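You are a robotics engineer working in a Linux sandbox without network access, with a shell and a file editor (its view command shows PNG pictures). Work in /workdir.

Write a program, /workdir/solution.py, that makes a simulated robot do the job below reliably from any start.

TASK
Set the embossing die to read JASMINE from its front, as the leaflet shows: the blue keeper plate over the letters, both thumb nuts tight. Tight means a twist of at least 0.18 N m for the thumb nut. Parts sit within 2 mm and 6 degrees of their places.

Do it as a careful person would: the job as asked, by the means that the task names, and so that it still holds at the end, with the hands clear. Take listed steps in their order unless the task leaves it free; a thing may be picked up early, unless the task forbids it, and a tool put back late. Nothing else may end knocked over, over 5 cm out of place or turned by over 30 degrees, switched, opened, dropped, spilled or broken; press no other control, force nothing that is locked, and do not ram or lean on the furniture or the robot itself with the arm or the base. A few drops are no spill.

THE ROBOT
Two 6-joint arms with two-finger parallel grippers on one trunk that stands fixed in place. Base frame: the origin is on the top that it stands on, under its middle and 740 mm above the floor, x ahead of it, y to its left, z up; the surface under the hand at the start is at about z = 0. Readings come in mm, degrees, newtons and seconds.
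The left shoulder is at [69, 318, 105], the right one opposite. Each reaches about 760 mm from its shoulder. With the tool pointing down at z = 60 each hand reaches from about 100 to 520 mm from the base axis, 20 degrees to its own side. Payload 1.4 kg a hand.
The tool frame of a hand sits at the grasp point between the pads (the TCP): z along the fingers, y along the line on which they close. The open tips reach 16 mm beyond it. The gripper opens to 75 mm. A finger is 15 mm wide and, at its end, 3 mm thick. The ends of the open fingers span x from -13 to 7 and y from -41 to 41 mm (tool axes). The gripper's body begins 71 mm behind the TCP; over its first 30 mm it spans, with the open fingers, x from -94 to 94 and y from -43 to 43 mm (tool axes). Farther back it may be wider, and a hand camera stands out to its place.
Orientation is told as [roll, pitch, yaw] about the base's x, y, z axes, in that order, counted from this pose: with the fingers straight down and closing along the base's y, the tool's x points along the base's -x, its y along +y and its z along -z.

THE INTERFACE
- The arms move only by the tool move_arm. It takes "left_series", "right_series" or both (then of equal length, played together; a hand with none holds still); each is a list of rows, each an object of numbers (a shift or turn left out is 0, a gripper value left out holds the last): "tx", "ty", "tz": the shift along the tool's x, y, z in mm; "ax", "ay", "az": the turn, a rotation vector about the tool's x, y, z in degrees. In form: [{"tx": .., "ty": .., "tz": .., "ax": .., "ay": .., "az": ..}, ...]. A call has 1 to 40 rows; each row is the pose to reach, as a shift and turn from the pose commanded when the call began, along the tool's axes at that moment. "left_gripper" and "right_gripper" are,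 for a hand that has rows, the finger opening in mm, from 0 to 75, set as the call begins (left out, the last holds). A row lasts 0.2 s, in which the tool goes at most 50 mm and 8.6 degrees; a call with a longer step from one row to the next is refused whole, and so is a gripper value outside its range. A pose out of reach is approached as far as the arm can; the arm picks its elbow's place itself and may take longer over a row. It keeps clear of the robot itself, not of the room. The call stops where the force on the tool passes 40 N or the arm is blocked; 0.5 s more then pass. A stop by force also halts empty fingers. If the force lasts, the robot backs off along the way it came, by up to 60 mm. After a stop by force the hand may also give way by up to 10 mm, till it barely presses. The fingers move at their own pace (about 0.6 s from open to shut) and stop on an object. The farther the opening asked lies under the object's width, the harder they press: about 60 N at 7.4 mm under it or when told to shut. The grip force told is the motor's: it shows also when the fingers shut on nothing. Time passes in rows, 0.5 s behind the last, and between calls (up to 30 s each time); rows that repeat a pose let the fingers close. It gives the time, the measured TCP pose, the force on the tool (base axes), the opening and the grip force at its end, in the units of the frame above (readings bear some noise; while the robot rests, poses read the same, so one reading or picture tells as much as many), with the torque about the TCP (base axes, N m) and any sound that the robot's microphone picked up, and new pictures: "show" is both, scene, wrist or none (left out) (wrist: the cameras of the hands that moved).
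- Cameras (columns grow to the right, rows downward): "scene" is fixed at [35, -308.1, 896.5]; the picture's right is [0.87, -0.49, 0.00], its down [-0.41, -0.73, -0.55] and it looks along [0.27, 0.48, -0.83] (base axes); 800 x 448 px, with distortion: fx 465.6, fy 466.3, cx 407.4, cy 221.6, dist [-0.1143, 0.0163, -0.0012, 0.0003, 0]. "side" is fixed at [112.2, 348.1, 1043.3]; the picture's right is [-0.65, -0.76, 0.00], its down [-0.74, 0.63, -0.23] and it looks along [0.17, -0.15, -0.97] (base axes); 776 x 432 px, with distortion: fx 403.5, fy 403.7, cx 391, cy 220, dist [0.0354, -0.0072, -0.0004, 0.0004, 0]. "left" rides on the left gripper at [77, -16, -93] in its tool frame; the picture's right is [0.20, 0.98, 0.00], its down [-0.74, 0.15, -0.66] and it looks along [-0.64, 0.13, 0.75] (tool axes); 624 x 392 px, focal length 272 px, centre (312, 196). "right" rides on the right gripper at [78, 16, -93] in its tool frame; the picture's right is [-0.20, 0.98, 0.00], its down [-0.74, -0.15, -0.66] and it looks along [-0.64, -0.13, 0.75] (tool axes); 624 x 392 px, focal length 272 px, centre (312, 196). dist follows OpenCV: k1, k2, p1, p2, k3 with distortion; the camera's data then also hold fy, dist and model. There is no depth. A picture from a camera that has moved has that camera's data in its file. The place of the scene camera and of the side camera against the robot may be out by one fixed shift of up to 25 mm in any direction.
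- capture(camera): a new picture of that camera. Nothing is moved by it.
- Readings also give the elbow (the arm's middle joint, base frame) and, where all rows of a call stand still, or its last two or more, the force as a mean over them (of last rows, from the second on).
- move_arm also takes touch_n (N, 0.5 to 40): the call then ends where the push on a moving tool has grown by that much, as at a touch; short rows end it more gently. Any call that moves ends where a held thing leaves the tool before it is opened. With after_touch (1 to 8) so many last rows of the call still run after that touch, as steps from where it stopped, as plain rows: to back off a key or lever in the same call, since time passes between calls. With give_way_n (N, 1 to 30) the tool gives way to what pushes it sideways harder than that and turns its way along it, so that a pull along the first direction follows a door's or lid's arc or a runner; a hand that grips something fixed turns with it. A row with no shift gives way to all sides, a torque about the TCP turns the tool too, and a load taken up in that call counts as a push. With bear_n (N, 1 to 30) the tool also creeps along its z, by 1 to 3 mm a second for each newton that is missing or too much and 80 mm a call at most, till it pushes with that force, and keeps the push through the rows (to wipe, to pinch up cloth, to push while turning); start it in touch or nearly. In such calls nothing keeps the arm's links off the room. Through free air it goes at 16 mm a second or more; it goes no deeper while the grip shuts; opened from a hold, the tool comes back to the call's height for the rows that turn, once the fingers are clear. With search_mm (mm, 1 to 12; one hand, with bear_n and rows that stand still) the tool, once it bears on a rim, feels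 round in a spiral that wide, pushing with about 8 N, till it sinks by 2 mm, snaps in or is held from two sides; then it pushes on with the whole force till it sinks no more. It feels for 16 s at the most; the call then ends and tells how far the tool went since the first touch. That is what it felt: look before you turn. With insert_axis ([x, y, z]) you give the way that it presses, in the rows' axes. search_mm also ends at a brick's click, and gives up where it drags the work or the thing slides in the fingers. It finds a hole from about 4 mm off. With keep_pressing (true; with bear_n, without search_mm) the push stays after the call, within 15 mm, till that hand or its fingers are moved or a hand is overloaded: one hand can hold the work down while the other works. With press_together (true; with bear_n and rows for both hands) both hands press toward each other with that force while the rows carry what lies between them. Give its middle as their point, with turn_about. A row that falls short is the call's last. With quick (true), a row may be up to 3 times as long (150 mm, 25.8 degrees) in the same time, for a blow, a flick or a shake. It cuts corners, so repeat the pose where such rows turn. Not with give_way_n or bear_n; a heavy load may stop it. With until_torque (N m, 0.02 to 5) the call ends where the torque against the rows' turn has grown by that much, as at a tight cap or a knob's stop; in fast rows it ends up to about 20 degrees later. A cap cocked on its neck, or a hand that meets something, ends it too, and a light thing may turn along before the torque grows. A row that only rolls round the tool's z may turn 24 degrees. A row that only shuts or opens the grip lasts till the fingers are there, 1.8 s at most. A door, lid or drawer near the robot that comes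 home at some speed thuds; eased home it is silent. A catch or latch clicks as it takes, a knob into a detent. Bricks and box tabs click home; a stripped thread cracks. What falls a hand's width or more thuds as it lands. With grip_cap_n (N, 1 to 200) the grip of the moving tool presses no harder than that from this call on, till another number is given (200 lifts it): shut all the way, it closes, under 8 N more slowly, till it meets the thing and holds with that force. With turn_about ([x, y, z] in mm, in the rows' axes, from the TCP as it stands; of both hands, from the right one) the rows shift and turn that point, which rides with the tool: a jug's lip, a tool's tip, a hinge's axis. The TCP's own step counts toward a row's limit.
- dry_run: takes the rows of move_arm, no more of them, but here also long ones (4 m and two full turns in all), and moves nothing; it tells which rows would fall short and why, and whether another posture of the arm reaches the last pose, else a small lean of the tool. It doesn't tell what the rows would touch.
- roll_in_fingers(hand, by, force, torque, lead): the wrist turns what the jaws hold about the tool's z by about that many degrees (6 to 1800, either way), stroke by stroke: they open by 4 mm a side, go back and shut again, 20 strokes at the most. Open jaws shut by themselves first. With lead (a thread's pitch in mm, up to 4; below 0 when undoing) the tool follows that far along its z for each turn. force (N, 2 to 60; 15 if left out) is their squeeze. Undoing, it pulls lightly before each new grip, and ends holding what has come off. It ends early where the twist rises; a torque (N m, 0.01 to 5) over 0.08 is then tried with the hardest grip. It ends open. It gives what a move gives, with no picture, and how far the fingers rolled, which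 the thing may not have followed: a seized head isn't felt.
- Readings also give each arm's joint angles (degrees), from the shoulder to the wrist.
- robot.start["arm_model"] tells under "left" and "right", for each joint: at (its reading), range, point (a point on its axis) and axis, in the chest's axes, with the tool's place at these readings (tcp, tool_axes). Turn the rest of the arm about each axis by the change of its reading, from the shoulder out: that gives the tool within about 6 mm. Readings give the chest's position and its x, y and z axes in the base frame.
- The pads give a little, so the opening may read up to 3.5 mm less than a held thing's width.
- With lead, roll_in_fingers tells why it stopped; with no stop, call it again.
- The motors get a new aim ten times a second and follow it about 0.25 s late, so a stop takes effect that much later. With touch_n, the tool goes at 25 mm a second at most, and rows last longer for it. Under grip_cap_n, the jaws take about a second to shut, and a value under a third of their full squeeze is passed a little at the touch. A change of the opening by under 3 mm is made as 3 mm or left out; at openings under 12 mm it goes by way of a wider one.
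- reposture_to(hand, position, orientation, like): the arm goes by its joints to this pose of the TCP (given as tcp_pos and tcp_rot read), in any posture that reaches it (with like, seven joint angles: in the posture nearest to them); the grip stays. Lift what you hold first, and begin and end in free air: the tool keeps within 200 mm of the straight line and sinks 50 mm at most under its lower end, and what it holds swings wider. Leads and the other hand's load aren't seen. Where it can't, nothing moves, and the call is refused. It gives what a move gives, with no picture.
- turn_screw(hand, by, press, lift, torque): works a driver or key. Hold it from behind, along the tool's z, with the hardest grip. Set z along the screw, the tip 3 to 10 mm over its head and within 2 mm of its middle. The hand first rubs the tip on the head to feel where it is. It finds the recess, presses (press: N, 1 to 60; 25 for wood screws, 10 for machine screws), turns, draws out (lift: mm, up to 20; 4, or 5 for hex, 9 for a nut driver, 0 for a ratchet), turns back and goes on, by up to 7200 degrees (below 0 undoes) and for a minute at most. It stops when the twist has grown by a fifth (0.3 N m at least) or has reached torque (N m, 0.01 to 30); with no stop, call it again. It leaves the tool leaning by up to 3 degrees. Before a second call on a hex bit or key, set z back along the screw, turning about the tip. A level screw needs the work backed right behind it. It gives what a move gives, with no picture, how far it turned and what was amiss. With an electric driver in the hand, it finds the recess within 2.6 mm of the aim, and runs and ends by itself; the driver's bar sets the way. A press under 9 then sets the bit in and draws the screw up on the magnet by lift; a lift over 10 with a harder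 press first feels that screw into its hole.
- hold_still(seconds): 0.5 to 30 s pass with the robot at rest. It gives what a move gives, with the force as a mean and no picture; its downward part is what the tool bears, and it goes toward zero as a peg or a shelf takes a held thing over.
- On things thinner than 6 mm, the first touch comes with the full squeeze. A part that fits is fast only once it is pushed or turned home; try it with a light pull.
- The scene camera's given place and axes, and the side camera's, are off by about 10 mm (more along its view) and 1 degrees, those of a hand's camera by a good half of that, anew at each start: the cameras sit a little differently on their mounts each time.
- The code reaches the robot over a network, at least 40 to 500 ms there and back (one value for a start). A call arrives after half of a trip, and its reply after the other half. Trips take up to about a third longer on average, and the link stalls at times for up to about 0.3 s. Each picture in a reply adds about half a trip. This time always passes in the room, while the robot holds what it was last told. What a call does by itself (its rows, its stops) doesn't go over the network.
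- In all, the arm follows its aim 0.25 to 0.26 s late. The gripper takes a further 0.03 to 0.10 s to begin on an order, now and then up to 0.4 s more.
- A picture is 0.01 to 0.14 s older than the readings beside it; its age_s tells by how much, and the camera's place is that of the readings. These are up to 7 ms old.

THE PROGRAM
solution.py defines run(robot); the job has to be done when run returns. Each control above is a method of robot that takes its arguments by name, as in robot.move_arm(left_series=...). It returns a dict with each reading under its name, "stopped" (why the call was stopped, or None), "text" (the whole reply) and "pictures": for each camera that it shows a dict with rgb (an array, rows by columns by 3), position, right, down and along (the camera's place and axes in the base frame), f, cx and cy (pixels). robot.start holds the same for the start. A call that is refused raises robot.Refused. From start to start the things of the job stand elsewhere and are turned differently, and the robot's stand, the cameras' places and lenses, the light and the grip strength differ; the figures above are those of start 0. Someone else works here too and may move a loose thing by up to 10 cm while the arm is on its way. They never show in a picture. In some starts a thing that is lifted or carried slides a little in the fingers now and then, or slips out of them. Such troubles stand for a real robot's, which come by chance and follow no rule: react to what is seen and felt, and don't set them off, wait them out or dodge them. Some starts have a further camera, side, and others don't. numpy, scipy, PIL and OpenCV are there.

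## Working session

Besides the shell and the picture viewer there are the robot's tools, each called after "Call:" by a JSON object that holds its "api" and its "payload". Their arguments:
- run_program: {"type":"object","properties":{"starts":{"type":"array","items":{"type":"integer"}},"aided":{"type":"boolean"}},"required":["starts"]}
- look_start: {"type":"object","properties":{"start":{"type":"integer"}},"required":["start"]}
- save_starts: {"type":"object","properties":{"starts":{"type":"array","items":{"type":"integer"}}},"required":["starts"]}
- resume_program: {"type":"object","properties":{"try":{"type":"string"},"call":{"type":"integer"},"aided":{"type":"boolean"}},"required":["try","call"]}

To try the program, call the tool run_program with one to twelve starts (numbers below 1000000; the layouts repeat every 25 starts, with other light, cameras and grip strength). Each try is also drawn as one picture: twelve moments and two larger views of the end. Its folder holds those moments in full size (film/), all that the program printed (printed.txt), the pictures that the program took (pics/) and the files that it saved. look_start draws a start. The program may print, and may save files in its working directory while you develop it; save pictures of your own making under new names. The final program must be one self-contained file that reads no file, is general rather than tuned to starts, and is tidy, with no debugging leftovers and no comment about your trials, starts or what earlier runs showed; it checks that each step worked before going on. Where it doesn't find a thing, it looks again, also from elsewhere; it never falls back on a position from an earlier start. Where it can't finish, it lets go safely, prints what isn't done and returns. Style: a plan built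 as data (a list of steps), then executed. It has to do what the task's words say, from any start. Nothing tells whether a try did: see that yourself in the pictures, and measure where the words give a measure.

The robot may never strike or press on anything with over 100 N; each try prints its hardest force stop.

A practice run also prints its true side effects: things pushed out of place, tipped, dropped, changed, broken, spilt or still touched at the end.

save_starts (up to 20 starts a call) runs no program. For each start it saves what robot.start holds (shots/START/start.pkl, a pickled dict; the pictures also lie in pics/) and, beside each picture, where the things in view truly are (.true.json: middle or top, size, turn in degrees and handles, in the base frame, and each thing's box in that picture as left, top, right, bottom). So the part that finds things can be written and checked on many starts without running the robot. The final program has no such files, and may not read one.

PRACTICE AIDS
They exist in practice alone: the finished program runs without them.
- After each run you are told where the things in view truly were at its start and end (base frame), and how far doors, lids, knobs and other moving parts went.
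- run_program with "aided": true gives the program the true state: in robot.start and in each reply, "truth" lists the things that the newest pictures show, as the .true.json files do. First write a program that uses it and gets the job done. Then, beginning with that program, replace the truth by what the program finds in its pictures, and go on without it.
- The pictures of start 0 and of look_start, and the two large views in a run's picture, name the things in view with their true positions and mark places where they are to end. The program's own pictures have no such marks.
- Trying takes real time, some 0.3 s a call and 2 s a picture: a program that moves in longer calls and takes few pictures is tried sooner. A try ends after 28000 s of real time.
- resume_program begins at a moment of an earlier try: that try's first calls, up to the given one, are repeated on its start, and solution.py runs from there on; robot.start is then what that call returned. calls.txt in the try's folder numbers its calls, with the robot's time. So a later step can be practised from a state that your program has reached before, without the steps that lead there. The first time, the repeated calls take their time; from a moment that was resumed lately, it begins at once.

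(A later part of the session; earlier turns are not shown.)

```bash
cd /workdir && cat src/40_room.py src/50_hand.py src/60_grasp.py
```

```text
# ---------------------------------------------------------------- the things on the bench, and room to move

SOLIDS = {
    "die": [(-126, 126, -32, 32, -DIE_TOP, 0), (-150, 150, -16, 16, -DIE_TOP, -12)]
           + [(x - 4, x + 4, -4, 4, 0, STUD_HEIGHT) for x in STUDS],
    "tray": [(-140, 140, -68, 68, 0, 4)] + [(-140, 140, y - 3, y + 3, 0, 14) for y in (-65, 65)]
            + [(x - 3, x + 3, -68, 68, 0, 14) for x in (-137, 137)],
    "block": [(-8, 8, -12, 12, 0, 8.3), (-8, 8, -9, 9, 7, 29)],
    "rest": [(-91, 91, -7, 7, 0, 14)] + [(x - 6, x + 6, -36, 36, 0, 14) for x in (-85, 85)],
    "plate": PLATE_BOXES,
    "nut": [(-13.5, 13.5, -13.5, 13.5, 0, NUT_TOP)],
    "leaflet": [(-210, 210, 0.49 * z - 64, 127 - 0.2 * z, z, z + 19) for z in range(0, 266, 19)],
    "stand": [(-44, 44, -44, 44, 0, 110), (-192, -140, -26, 26, 548, 900)]
             + [(-0.35 * z - 14, 53 - 0.35 * z, -26, 26, z, z + 40) for z in range(110, 550, 40)]
             + [(24, 96, y - 102, y + 102, 0, 14) for y in (-300, 300)],
}
# Balls (x, y, z, radius) that cover a finger, y counted outward from its pad, and the rest of the hand.
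FINGER_BALLS = np.array([(x, y, z, r) for xs, y, z, r in (
    ((4.5, -3), 1.5, 14.3, 2), ((4, -4, -11), 2.3, 6, 3), ((3, -8, -19), 3, -4, 4), ((2, -13, -27), 4, -15, 5.5),
    ((0, -19, -37), 7, -28, 8), ((-3, -26, -48), 10, -43, 11), ((-5, -30, -56, -80), 11, -60, 14)) for x in xs])
HAND_BALLS = np.array([(x, y, -82, 13) for x in (-77, -53, -29, -5) for y in (-35, 35)]
                      + [(x, y, -98, 27) for x in (-66, -20) for y in (-16, 16)]
                      + [(-44, 0, -130, 42), (-44, 0, -170, 45), (25, 0, -108, 20), (52, 0, -106, 20)]
                      + [(84, y, -95, 11.5) for y in (-20, 0, 20)] + [(72, y, -108, 19) for y in (-15, 15)], float)
LINK_BALLS = [(1, (0, 0, z), 52) for z in (66, 132, 198)] + [(2, (0, 0, 0), 58)] \
    + [(2, (x, 0, 60), 50) for x in (45, 95, 145, 195, 245)] + [(3, (60, 0, 0), 52)]

ARM_FEET = np.array([(60, y, z) for y in (-300, 300) for z in (40, 105)])


class Thing:
    """Something on the bench. Its margin tells how far off its pose may be."""

    def __init__(self, kind, where, margin=0.0, letter=None):
        self.kind, self.pose, self.margin, self.letter = kind, where, margin, letter
        self.seat = None  # its place on the die, once it is there
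        self.fallen = False  # it may lie any way up, and on top of other things
        self.misses = []  # the hands, and their poses, that have failed to take it

    def __str__(self):
        return f"letter {self.letter or 'block'}" if self.kind == "block" else self.kind

    @property
    def toppled(self):
        return self.fallen and self.kind in STANCES

    @property
    def middle(self):
        return apply(self.pose, MIDDLES[self.kind] * UP)

    def balls(self):
        """Balls that cover the thing while it is carried."""
        if self.kind == "plate":
            return np.array([(x, y, 4, 6) for x in np.linspace(-119, 119, 13) for y in (-19, 19)])
        return np.array([(0, 0, 9, 13.0), (0, 0, 19 if self.kind == "block" else 9, 12)])

    def distance(self, points):
        boxes = np.array(SOLIDS[self.kind], float).reshape(-1, 3, 2)
        outside = np.abs(apply(inverse(self.pose), points)[..., None, :] - boxes.mean(2)) - np.ptp(boxes, axis=2) / 2
        distances = np.linalg.norm(np.maximum(outside, 0), axis=-1) + np.minimum(outside.max(-1), 0)
        return distances.min(-1) - self.margin

    def shape(self, held=False):
        if self.kind == "block":
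            return block_shape(None if self.fallen else self.letter, ANY if held else LIGHT)
        return {"die": die_shape, "plate": plate_shape, "nut": nut_shape}[self.kind]

    def hides(self, points, eye):
        local = inverse(self.pose)
        return behind_boxes(apply(local, points), apply(local, eye), SOLIDS[self.kind], 0.5)


def corners_of(boxes):
    return np.array([corner for box in boxes for corner in itertools.product(*np.reshape(box, (3, 2)))])


def apart(thing, other):
    return norm(thing.pose[:2, 3] - other.pose[:2, 3])


def arm_balls(links, tools, opening, extra=()):
    """Centres and radii of balls that cover an arm; extra balls ride with its tool."""
    finger = FINGER_BALLS + (0, opening / 2, 0, 0)
    hand = np.vstack([finger, finger * (1, -1, 1, 1), HAND_BALLS, *extra])
    centres = [apply(tools, hand[:, :3])] + [apply(links[k], at)[:, None] for k, at, _ in LINK_BALLS]
    return np.concatenate(centres, 1), np.r_[hand[:, 3], [radius for _, _, radius in LINK_BALLS]]


def clearance(centres, radii, things, others=None, wary=0.0, enough=60.0):
    """For each set of balls: how far it keeps from the bench top, other balls and the things, swollen by wary."""
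    free = np.minimum(centres[..., 2] - radii, enough)
    for thing in things:
        extent = norm(np.abs(np.reshape(SOLIDS[thing.kind], (-1, 3, 2))).max((0, 2))) + thing.margin + enough
        near = np.linalg.norm(centres - thing.pose[:3, 3], axis=-1) - radii < extent
        if near.any():
            free[near] = np.minimum(free[near], thing.distance(centres[near]) - radii[np.nonzero(near)[1]] - wary)
    for centre, radius in zip(*others) if others else ():
        free = np.minimum(free, np.linalg.norm(centres - centre, axis=-1) - radii - radius)
    return free.min(1)


def own_clearance(centres, radii):
    """For each set of balls: how far the hand keeps from its own upper arm and from the feet of both arms."""
    count = len(radii) - len(LINK_BALLS)
    hand, radii, upper_arm = centres[:, :count, None], radii[:count], centres[:, None, count:count + 3]
    return (np.minimum(np.linalg.norm(hand - upper_arm, axis=-1).min(2) - 68,
                       np.linalg.norm(hand - ARM_FEET, axis=-1).min(2) - 76) - radii).min(1)


def between(a, b, step):
    return np.linspace(a, b, int(np.abs(b - a).max() / step) + 2)


def shortest_way(nodes, passable, patience):
    """A short chain of passable joint-space legs from the first node to the last, or None."""
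    lengths = np.linalg.norm((nodes[:, None] - nodes) * (1, 1, 0.8, 0.5, 0.4, 0.25), axis=-1)
    costs = lengths + lengths ** 2 / 60 + 4
    is_free = functools.lru_cache(None)(lambda a, b: passable(nodes[a], nodes[b]))
    for _ in range(patience):
        total, before = dijkstra(costs, indices=0, return_predecessors=True)
        if not np.isfinite(total[-1]):
            return None
        chain = [len(nodes) - 1]
        while chain[0]:
            chain.insert(0, before[chain[0]])
        blocked = next((leg for leg in zip(chain, chain[1:]) if not is_free(*leg)), None)
        if blocked is None:
            way = [0]
            while way[-1] != chain[-1]:
                way.append(next(node for node in chain[::-1] if is_free(way[-1], node)))
            return nodes[way]
        costs[blocked] = costs[blocked[::-1]] = np.inf
    return None


# ---------------------------------------------------------------- one arm and its hand

# What is wrong with an arm's readings: six joint offsets, six sags, six plays,
# an offset of the tool, and a shift of the base.
ERROR_MEAN = np.r_[np.zeros(12), -0.2, np.zeros(14)]
ERROR_SPREAD = np.array([1.5, 1.5, 2, 3.5, 3, 2.5, 0.01, 0.6, 0.6, 0.8, 0.8, 0.4,
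                         0.15, 0.1, 0.1, 0.1, 0.15, 0.15, 1.2, 1.2, 1.5, 0.5, 0.5, 0.5, 5, 5, 0.5])
LAG = np.array([0.2, 0.7, 0.5, 0.45, 0.3, 0.4])  # how far friction keeps the joints behind their command
TREMOR = np.array([0.3, 0.7, -0.7, 0.55, 0.4, 0.5])  # a shake of the joints that just overcomes it
STIFFNESS = np.array([80, 80, 80, 10, 10, 10]) * np.radians(1000)  # N mm a degree
STRETCHED = 60.0  # with the elbow bent less than this, the arm swings for long after a move
WEIGHTS = {"block": 0.4, "nut": 0.7, "plate": 1.85}


class Trouble(Exception):
    """A step did not go as it should."""


class Unreachable(Trouble):
    """An arm cannot get to a pose."""


def levers(side, joints, point=(0, 0, 0), force=-UP):
    """The torque on each joint from a force at a point of the tool."""
    links = link_poses(side, joints)
    place = apply(links[-1], point)
    return np.stack([(apply(link, axis) - link[..., :3, 3]) * np.cross(place - link[..., :3, 3], force)
                     for link, axis in zip(links, joint_layout(side)[1])], -2).sum(-1)


def joint_errors(side, joints, errors, push=0.0):
    return errors[..., :6] + errors[..., 6:12] * levers(side, joints) / 300 + errors[..., 12:18] * push


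def true_tool(side, joints, errors, push=0.0):
    tool = link_poses(side, joints + joint_errors(side, joints, errors, push))[-1] @ nudge(errors[..., 18:24])
    return shifted(tool, errors[..., 24:])


def camera_of(picture):
    return pose(picture["position"], Rotation.from_matrix(
        np.array([picture[k] for k in ("right", "down", "along")]).T).as_matrix())


class Hand:
    """Moves an arm in true poses, and keeps track of its readings, its command and what it holds."""

    def __init__(self, robot, side, things):
        self.robot, self.side, self.things = robot, side, things
        self.other, self.load = None, None
        self.hold, self.source = None, None  # the load's pose in the tool's frame, and where it was taken from
        self.parked, self.doubt = False, 4.0  # doubt: by how many degrees the tool may be misread
        self.shyness = 0.0  # grows whenever the robot finds that the hand comes too close to its body
        self.trail, self.dice = [], np.random.default_rng(0)  # the last waypoints, and a source of new ones
        self.errors, self.command, self.anchored = ERROR_MEAN, None, False
        self.note(robot.start)
        self.command = self.reading
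        self.mount = self.told_mount = inverse(self.reading) @ camera_of(robot.start["pictures"][side])
        self.goal, self.open_view = self.tool, View(robot.start["pictures"][side])
        mask_fingers(self.open_view, self.mount, 75)

    def note(self, reply):
        def told(name):
            return reply[f"{self.side}_{name}"]
        self.reply, self.width, self.force = reply, told("gripper_width"), np.array(told("wrist_force"))
        self.torque = np.array(told("wrist_torque"))
        axes = Rotation.from_euler("xyz", told("tcp_rot"), degrees=True).as_matrix() @ TOOL_DOWN
        self.reading = pose(told("tcp_pos"), axes)
        self.joints = solve_joints(self.side, self.reading)
        if not np.isfinite(self.joints).all():
            self.joints = np.delete(np.array(told("joint angles"), float), 2)
        self.push = np.zeros(6) if self.command is None else np.nan_to_num(
            np.tanh((solve_joints(self.side, self.command) - self.joints) / 0.3))

    @property
    def tool(self):
        return true_tool(self.side, self.joints, self.errors, self.push)

    @property
    def base(self):
        return joint_layout(self.side)[0][0]

    def aim(self, tool):
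        """The joint readings at which the tool truly has this pose."""
        joints = solve_joints(self.side, shifted(tool, -self.errors[24:]) @ inverse(nudge(self.errors[18:24])))
        return joints - joint_errors(self.side, joints - self.errors[:6], self.errors)

    # -------- what is possible

    def balls(self, joints, opening=None, loaded=True):
        load = self.load if loaded else None
        extra = [np.c_[apply(self.hold, load.balls()[:, :3]), load.balls()[:, 3]]] if load else []
        joints = np.atleast_2d(joints)
        return arm_balls(link_poses(self.side, joints + self.errors[:6]), true_tool(self.side, joints, self.errors),
                         self.width if opening is None else opening, extra)

    def room(self, joints, opening=None, ignore=(), alone=False, wary=0.0):
        """How far the arm keeps from everything in each posture; alone leaves out the other arm and the load."""
        centres, radii = self.other.balls(self.other.joints)
        others = None if alone else (centres[0][radii > 18], radii[radii > 18] + 25)
        things = [thing for thing in self.things if thing not in (self.load, self.other.load, *ignore)]
        balls = self.balls(joints, opening, not alone)
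        return np.minimum(clearance(*balls, things, others, wary), own_clearance(*balls) - self.shyness - wary)

    def sees(self, tools, points):
        """For each pose of the tool: which of the points its camera has in view past the open fingers."""
        return View.sample(self.open_view.clear, self.open_view.pixels(apply(inverse(tools @ self.mount), points)))

    @staticmethod
    def leeway(joints, elbow=19):
        """How many degrees each posture keeps from the ends of the joints' ranges and from a straight elbow."""
        limits = JOINT_LIMITS.copy()
        limits[2, 0], limits[4] = elbow, limits[4] + (8, -8)
        return np.nan_to_num(np.minimum(joints - limits[:, 0], limits[:, 1] - joints).min(-1), nan=-99)

    def eased(self, tool, slack=0.0):
        """The pose or, to bring it within reach, one that leans a little or lies up to slack mm nearer."""
        outward = rot((0, 0, np.degrees(np.arctan2(*(tool[:2, 3] - self.base[:2])[::-1]))))[:, 0]
        back, lean, _ = grid(np.linspace(0, slack, 7), (0, 3, -3, 6, -6, 10, -10), 0).T
        tools = moved(tool, np.c_[np.outer(-back, outward), np.outer(lean, np.cross(outward, UP))])
        return tools[np.argmin(back / 5 + np.abs(lean) + 20 * np.maximum(2 - self.leeway(self.aim(tools)), 0))]

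    def way_to(self, goal):
        """Postures that lead from the present one to the goal without coming close to anything."""
        ends = np.array([self.joints, goal])
        tools, rooms = true_tool(self.side, ends, self.errors), self.room(ends)

        def roomy(postures, wanted):
            places = true_tool(self.side, postures, self.errors)[:, :3, 3]
            away = np.linalg.norm(places[:, None] - tools[:, :3, 3], axis=-1)
            wanted = wanted * (1.6 - 0.6 * ramp(postures[:, 2], STRETCHED - 15, STRETCHED + 15))
            return self.room(postures) >= np.minimum((rooms - 1.5 + wanted[:, None] * away / 180).min(1), wanted)

        def passable(a, b, wanted=22):
            return all(roomy(between(a, b, step), wanted).all() for step in (7, 1.2))

        if passable(*ends):
            return ends
        nodes = list(self.trail)
        for tool, joints in zip(tools, ends):
            inward = (self.base - tool[:3, 3]) * (1, 1, 0)
            steps = [up * UP + back * inward / norm(inward) for up in (30, 70, 140, 230) for back in (0, 60, 140)]
            steps += [shift + 30 * UP for shift in grid((-70, 0, 70), (-70, 0, 70), 0)]
            nodes += list(self.aim(shifted(tool, steps)))
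            nodes += [(joints[0], *bend, 90, joints[5])
                      for bend in ((-25, 135, 60), (-10, 90, 70), (15, 55, 70), (-15, 65, 65), (-30, 70, 45))]
        for wanted, count, least in ((22, 60, (-35, 45, 0)), (9, 80, (-45, 25, -20)), (4, 200, (-60, 20, -60))):
            nodes = np.vstack([nodes, self.dice.uniform((ends[:, 0].min() - 25, *least, 60, -90),
< truncated lines 284-323 >
... self.anchored:
            angles = Rotation.from_matrix(self.reading[:3, :3] @ TOOL_DOWN).as_euler("xyz", degrees=True)
            self.command = self.reading
            with contextlib.suppress(self.robot.Refused):
                self.note(self.robot.reposture_to(
                    hand=self.side, position=self.reading[:3, 3].tolist(), orientation=angles.tolist(),
                    like=self.reply[f"{self.side}_joint angles"]))
                self.anchored = True

    def drive(self, postures, press=0.0, aside=0.0, **options):
        """One row for each posture, commanded so that the soft joints bear the load
        and the fingertips press down and aside with these forces."""
        if self.load:
            postures = postures - WEIGHTS[self.load.kind] * levers(self.side, postures, self.hold[:3, 3]) / STIFFNESS
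        postures = postures + levers(self.side, postures, TIP, aside - press * UP) / STIFFNESS
        return self.play(link_poses(self.side, postures)[-1], **options)

    def follow(self, postures, step=30.0, **options):
        """Move through postures, with rows of at most step mm that start and end gently and lead the friction."""
        postures = np.vstack([between(a, b, 0.5)[:-1] for a, b in zip(postures, postures[1:])] + [postures[-1]])
        poses = link_poses(self.side, postures)[-1]
        gaps = gap(poses[:-1], poses[1:])
        length = np.r_[0, np.cumsum(np.maximum.reduce([
            np.linalg.norm(gaps[:, :3], axis=1) / step, np.linalg.norm(gaps[:, 3:], axis=1) / 7,
            np.abs(np.diff(postures, axis=0)).max(1) / 8]))]
        speeds = np.convolve(np.ones(int(length[-1]) + 1), np.ones(5 if postures[:, 2].min() < STRETCHED else 2))
        marks = np.r_[0, np.cumsum(speeds)] * length[-1] / speeds.sum()
        rows = np.stack([np.interp(marks, length, postures[:, k]) for k in range(6)], 1)
        leads = itertools.accumulate(np.diff(rows, axis=0), lambda lead, change: np.clip(lead + 4 * change, -LAG, LAG),
                                     initial=np.zeros(6))
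        rows = rows[1:] + np.array(list(leads))[1:]
        return self.drive(np.vstack([rows] + [rows[-1]] * 7 * int(rows[-1, 2] < STRETCHED)), **options)

    def hoist(self):
        """Give a stretched arm room to swing in, by raising its shoulder."""
        postures = self.joints - np.outer(np.arange(0, 4.5, 0.5), (0, 1, 0, 0, 0, 0))
        best = np.argmax(np.minimum(self.room(postures), 38) - np.arange(len(postures)))
        if best > 1 and self.joints[2] < STRETCHED:
            self.follow(postures[[0, best]], 10)

    def travel(self, tool, parking=False, **options):
        """Move the tool to a pose by a free way, with the other arm parked."""
        goal = self.aim(tool)
        if self.leeway(goal) < 0:
            raise Unreachable(f"the {self.side} arm cannot reach that far")
        if not parking:
            self.other.park()
        self.goal, self.parked = tool, False
        self.hoist()
        for tolerance in (2.5, 5, 5):
            way = self.way_to(goal)
            with contextlib.suppress(Unreachable):
                self.follow(way, 25.0 if self.load else 40.0, **options)
            if np.abs(self.joints - goal).max() < tolerance:
                return
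            self.anchored = False
        raise Unreachable(f"the {self.side} arm falls short")

    def park(self):
        """Draw the arm back to its own side."""
        if not self.parked:
            postures = np.array([(-swing, -18, 108, 65, 90, 0) for swing in (50, 70, 90, 110)], float)
            best = postures[np.argmax(self.room(postures, 75, alone=True))]
            self.travel(true_tool(self.side, best, self.errors), parking=True)
            self.parked = True

    def line(self, start, end, count):
        postures = self.aim(moved(start, np.linspace(0, 1, count + 1)[:, None] * gap(start, end)))
        if self.leeway(postures[1:], elbow=15).min() < -1.5:
            raise Unreachable(f"the {self.side} arm cannot reach that far")
        return np.where(np.isfinite(postures), postures, self.joints)

    def glide(self, tool, step=10.0, **options):
        """Move the tool in a straight line."""
        postures = self.line(self.tool, tool, int(norm(gap(self.tool, tool)) / 8) + 1)
        self.goal = tool
        return self.follow(postures, step, **options)

    def rise(self, height, step=8.0, **options):
        self.glide(self.eased(shifted(self.tool, height * UP)), step, **options)

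    def settle(self, tool, within=1.0, height=1.5, tries=4):
        """Bring the tool to a pose close by: a dying tremor shakes off the joints' friction."""
        rest = np.zeros(8 if self.joints[2] < STRETCHED else 1)
        tremor = np.r_[np.linspace(2.4, 0.7, 11) * (-1) ** np.arange(11), rest][:, None] * TREMOR
        aim = tool
        for attempt in range(tries):
            miss = gap(self.tool, tool)
            if norm(miss[:2]) < within and abs(miss[2]) < height and norm(miss[3:]) < within:
                break
            aim = moved(aim, 0.8 * miss) if attempt else aim
            self.drive(self.line(self.tool, aim, 1)[-1] + tremor)
        self.goal = tool

    def grip(self, opening, **options):
        self.anchor()
        self.play([self.command] * 2, opening, **options)

    def look(self):
        """A view from the hand's camera, taken at rest."""
        self.anchor()
        for _ in range(5):
            before = self.reading
            self.play([self.command], show="wrist")
            if norm(gap(before, self.reading)[:3]) < 1.5:
                break
        view = View(self.reply["pictures"][self.side], self.tool @ self.mount)
        view.opening = self.width
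        mask_fingers(view, self.mount, self.width)
        return view

    def look_from(self, tool):
        self.travel(tool, opening=75)
        if self.mount is self.told_mount:
            self.learn_mount()
        return self.look()

    def learn_mount(self):
        """Find the camera's place on the tool, from the fingers nearly shut and open."""
        views = []
        for opening in (16, 75):
            self.grip(opening)
            views.insert(0, self.look())
            views[0].clear[:] = 1
        mount, share = find_mount(views, self.told_mount)
        self.mount = mount if share > 0.4 else self.told_mount.copy()


class Calibration:
    """Learns the arms' errors from sightings of things that lie level at a known height, and of the fixed die."""

    def __init__(self, hands):
        self.hands, self.sightings, self.die = hands, [], None

    def add(self, hand, found, height, is_die=False):
        if sum(s[0] is hand and s[3] == is_die and norm(s[1] - hand.joints) < 6 for s in self.sightings) >= 2:
            return
        lever = np.eye(6)
        lever[:3, 3:] = np.radians(np.cross(np.eye(3), found.pose[:3, 3] - hand.tool[:3, 3]).T)
        spread = 6 * np.linalg.inv(found.information + np.eye(6) / 400) \
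            + lever @ np.diag(np.array([0.5, 0.5, 0.6, 0.2, 0.2, 0.2]) ** 2) @ lever.T
        if not is_die:
            spread += np.diag([1e6, 1e6, 0, 0, 0, 1e6])
        elif self.die is None:
            self.die = np.r_[found.pose[:2, 3], yaw_of(found.pose)]
        self.sightings.append((hand, hand.joints, hand.push, is_die, inverse(hand.tool) @ found.pose,
                               flat(*found.pose[:2, 3], height, yaw_of(found.pose)),
                               np.linalg.inv(np.linalg.cholesky(spread))))
        self.solve()

    def turn_die(self):
        """The die turns out to stand the other way round."""
        half_turn = flat(0, 0, 0, 180)
        self.die[2] += 180
        self.sightings = [(*s[:4], s[4] @ half_turn, s[5] @ half_turn, s[6]) for s in self.sightings]

    def misses(self, errors, dies):
        result = []
        for k, hand in enumerate(self.hands):
            own = [s[1:] for s in self.sightings if s[0] is hand]
            if own:
                joints, push, is_die, seen, level, weight = map(np.array, zip(*own))
                seen = true_tool(hand.side, joints, errors[:, k, None], push) @ seen
                result.append((weight @ gap(np.where(is_die[:, None, None], dies, level), seen)[..., None])[..., 0])
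        return np.concatenate(result, 1)

    def solve(self):
        state = np.r_[self.hands[0].errors, self.hands[1].errors, np.zeros(3) if self.die is None else self.die]
        mean, prior = np.r_[ERROR_MEAN, ERROR_MEAN, state[-3:]], np.r_[ERROR_SPREAD, ERROR_SPREAD, [1e3] * 3] ** -2.0
        for turn in range(4):
            states = state + np.vstack([0 * state, 0.01 * np.eye(len(state))])
            misses = self.misses(states[:, :-3].reshape(len(states), 2, -1),
                                 flat(states[:, -3], states[:, -2], DIE_TOP, states[:, -1])[:, None])
            trust = np.repeat(1 / (1 + (misses[0] ** 2).sum(1) / (12 if turn else 400)), 6)
            slopes = (misses[1:] - misses[0]).reshape(len(state), -1) * 100
            state = state + np.linalg.solve((slopes * trust) @ slopes.T + np.diag(prior),
                                            prior * (mean - state) - slopes @ (trust * misses[0].ravel()))
        self.hands[0].errors, self.hands[1].errors = state[:-3].reshape(2, -1)
        self.die = None if self.die is None else state[-3:]


# ---------------------------------------------------------------- ways to hold the parts

TIP = np.array([0.5, 0.0, 16.3])
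WIDTHS = {"block": 18.0, "plate": 48.0, "nut": 28.4}
RIM_TILT, RIM_OPENINGS = 66.0, {"nut": 22.0, "plate": 28.0}


def facing(yaw, tilt):
    """Tool axes with the fingers pointing down, and by tilt toward the direction yaw."""
    return rot((0, 0, yaw)) @ rot((0, -tilt, 0)) @ TOOL_DOWN


def pinch(yaw, tilt, ahead, height, at=(0, 0, 0)):
    """The tool's pose with its tip so far ahead of a point and so high above it."""
    axes = facing(yaw, tilt)
    return pose(at + rot((0, 0, yaw)) @ (ahead, 0, height) - axes @ TIP, axes)


def nut_pinch(yaw, tilt):
    return pinch(yaw, tilt, 0.13 * tilt - 2, 6.5 + 0.03 * tilt)


def grasps(kind):
    """The tool's poses in the part's own frame, and what each costs."""
    if kind == "block":
        found = [(pinch(yaw, tilt, 0.22 * tilt - 3.4, 14.5 + 0.03 * tilt), abs(tilt - 8) / 25)
                 for yaw in (0, 180) for tilt in (-10, 0, 8, 16, 24, 30, 35, 38, 40, 42, 44, 48, 52)]
    elif kind == "nut":
        found = [(nut_pinch(yaw, tilt), tilt / 25) for yaw in range(0, 360, 15) for tilt in (0, 10, 20, 28, 34, 40, 45)]
    else:
        found = [(pinch(yaw, tilt, 0.08 * tilt - 1, 2 + 0.08 * tilt), tilt / 25)
                 for yaw in (0, 180) for tilt in (0, 8, 16, 24, 30, 35, 40, 44)]
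    return np.array([grasp for grasp, _ in found]), np.array([cost for _, cost in found])


def fetching_grasps(kind):
    """Grasps that serve only to bring a part nearer: across a block, or with one finger under a rim
    and the other on top, where the hand lies nearly flat and reaches farthest."""
    if kind == "block":
        tools = [pinch(yaw, tilt, 0.22 * tilt - 3.4, 14.5 + 0.03 * tilt)
                 for yaw in (90, 270) for tilt in range(0, 51, 10)]
        return np.array(tools), np.tile(np.arange(6) * 0.4, 2)
    if kind == "nut":
        found = [(yaw, RIM_TILT + more, rot((0, 0, yaw)) @ (-9.5 - more / 3, 0, 3.5), 3 + more)
                 for yaw in range(0, 360, 5) for more in (0, 3)]
    else:
        found = [(end + turn, RIM_TILT + more, rot((0, 0, end)) @ (-108 - more / 3, np.clip(-0.3 * turn, -12, 12), -9),
                  3 + more + abs(turn) / 30 + max(0, abs(turn) - 50) / 10)
                 for end in (0, 180) for turn in range(-80, 81, 10) for more in (0, 3)]
    tools = [pinch(yaw, tilt, 0, 0, lower_tip - RIM_OPENINGS[kind] / 2 * facing(yaw, tilt)[:, 0])
             @ pose(axes=rot((0, 0, roll))) for yaw, tilt, lower_tip, _ in found for roll in (-90, 90)]
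    return np.array(tools), np.repeat([cost for *_, cost in found], 2)


def tilt_of(tools):
    return np.degrees(np.arccos(np.clip(-tools[..., 2, 2], -1, 1)))


def by_rim(tools):
    return np.abs(tools[..., 2, 1]) > 0.6


def above(tools, height):
    """The poses from which these grasps are reached; a rim is reached from behind."""
    return shifted(tools, height * UP - 32 * by_rim(tools)[..., None] * tools[..., :3, 2] * (1, 1, 0))


def awkwardness(hand, tools, opening=None, ignore=(), lift=35.0, wary=0.0):
    """How awkward it is to work at each of these tool poses and above it; infinite where it cannot be done.
    Without an opening, only the joints count."""
    joints = hand.aim(np.stack([tools, above(tools, lift)]).reshape(2, -1, 4, 4))
    leeway = hand.leeway(joints).min(0)
    room = np.where(leeway > 2, 9.0, -1.0)
    if opening is not None and (leeway > 2).any():
        room[leeway > 2] = np.minimum(*[hand.room(postures[leeway > 2], opening, ignore=ignore, alone=True, wary=wary)
                                        for postures in joints]) + 1
    cost = np.where(room >= 0, 5 / np.maximum(leeway, 2) + 1 / (np.maximum(room, 0) + 0.7), np.inf)
    return cost.reshape(tools.shape[:-2])


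def between_pads(hold, kind):
    """The part's pose in the tool's frame once the pads have centred it and squared it up."""
    axis = np.argmax(np.abs(hold[1, :3]))
    normal, pivot = hold[:3, axis] * np.sign(hold[1, axis]), apply(inverse(hold), TIP)
    pivot[axis] = MIDDLES[kind] * (axis == 2)
    if kind == "nut" and axis < 2:
        normal, pivot = (0, 1, 0) - hold[1, 2] * hold[:3, 2], np.array([0, 0, 12.0])
    axes = rot(np.degrees(np.cross(normal, (0, 1, 0)))) @ hold[:3, :3]
    return pose(apply(hold, pivot) * (1, 0, 1) - axes @ pivot, axes)


def vantages(hand, point, distances, least_steep, rolls=(0,)):
    """Tool poses from which the hand's camera has the point in view, best first, with their costs."""
    spots = [apply(hand.mount, distance * np.array(ray))
             for distance in distances for ray in ((0, -0.24, 0.97), (0, 0, 1))]
    axes = np.array([facing(yaw, tilt) @ rot(roll * UP) for yaw in range(0, 360, 15)
                     for tilt in (-15, 0, 12, 24, 36, 46) for roll in (rolls if tilt > 20 else [0])])
    tools = np.concatenate([pose(point - axes @ spot, axes) for spot in spots])
    joints, eyes = hand.aim(tools), (tools @ hand.mount)[:, :3, 3]
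    leeway, away, steep = hand.leeway(joints), np.linalg.norm(eyes - point, axis=1), steepness(eyes, point)
    keep = (leeway > 5) & (steep > least_steep) & (tools[:, 2, 3] - 41 * np.abs(tools[:, 2, 1]) > 65)
    if keep.any():
        keep[keep] = hand.room(joints[keep], 75, alone=True) > 10 + 7 * hand.doubt
    for thing in hand.things:
        if thing.kind in ("leaflet", "stand") and keep.any():
            keep[keep] = ~thing.hides(eyes[keep], point)
    costs = (4 / leeway + 2.5 * (1 - steep) + away / 150 + np.abs(joints - hand.joints).max(1) / 200)[keep]
    return tools[keep][np.argsort(costs)], np.sort(costs)
```

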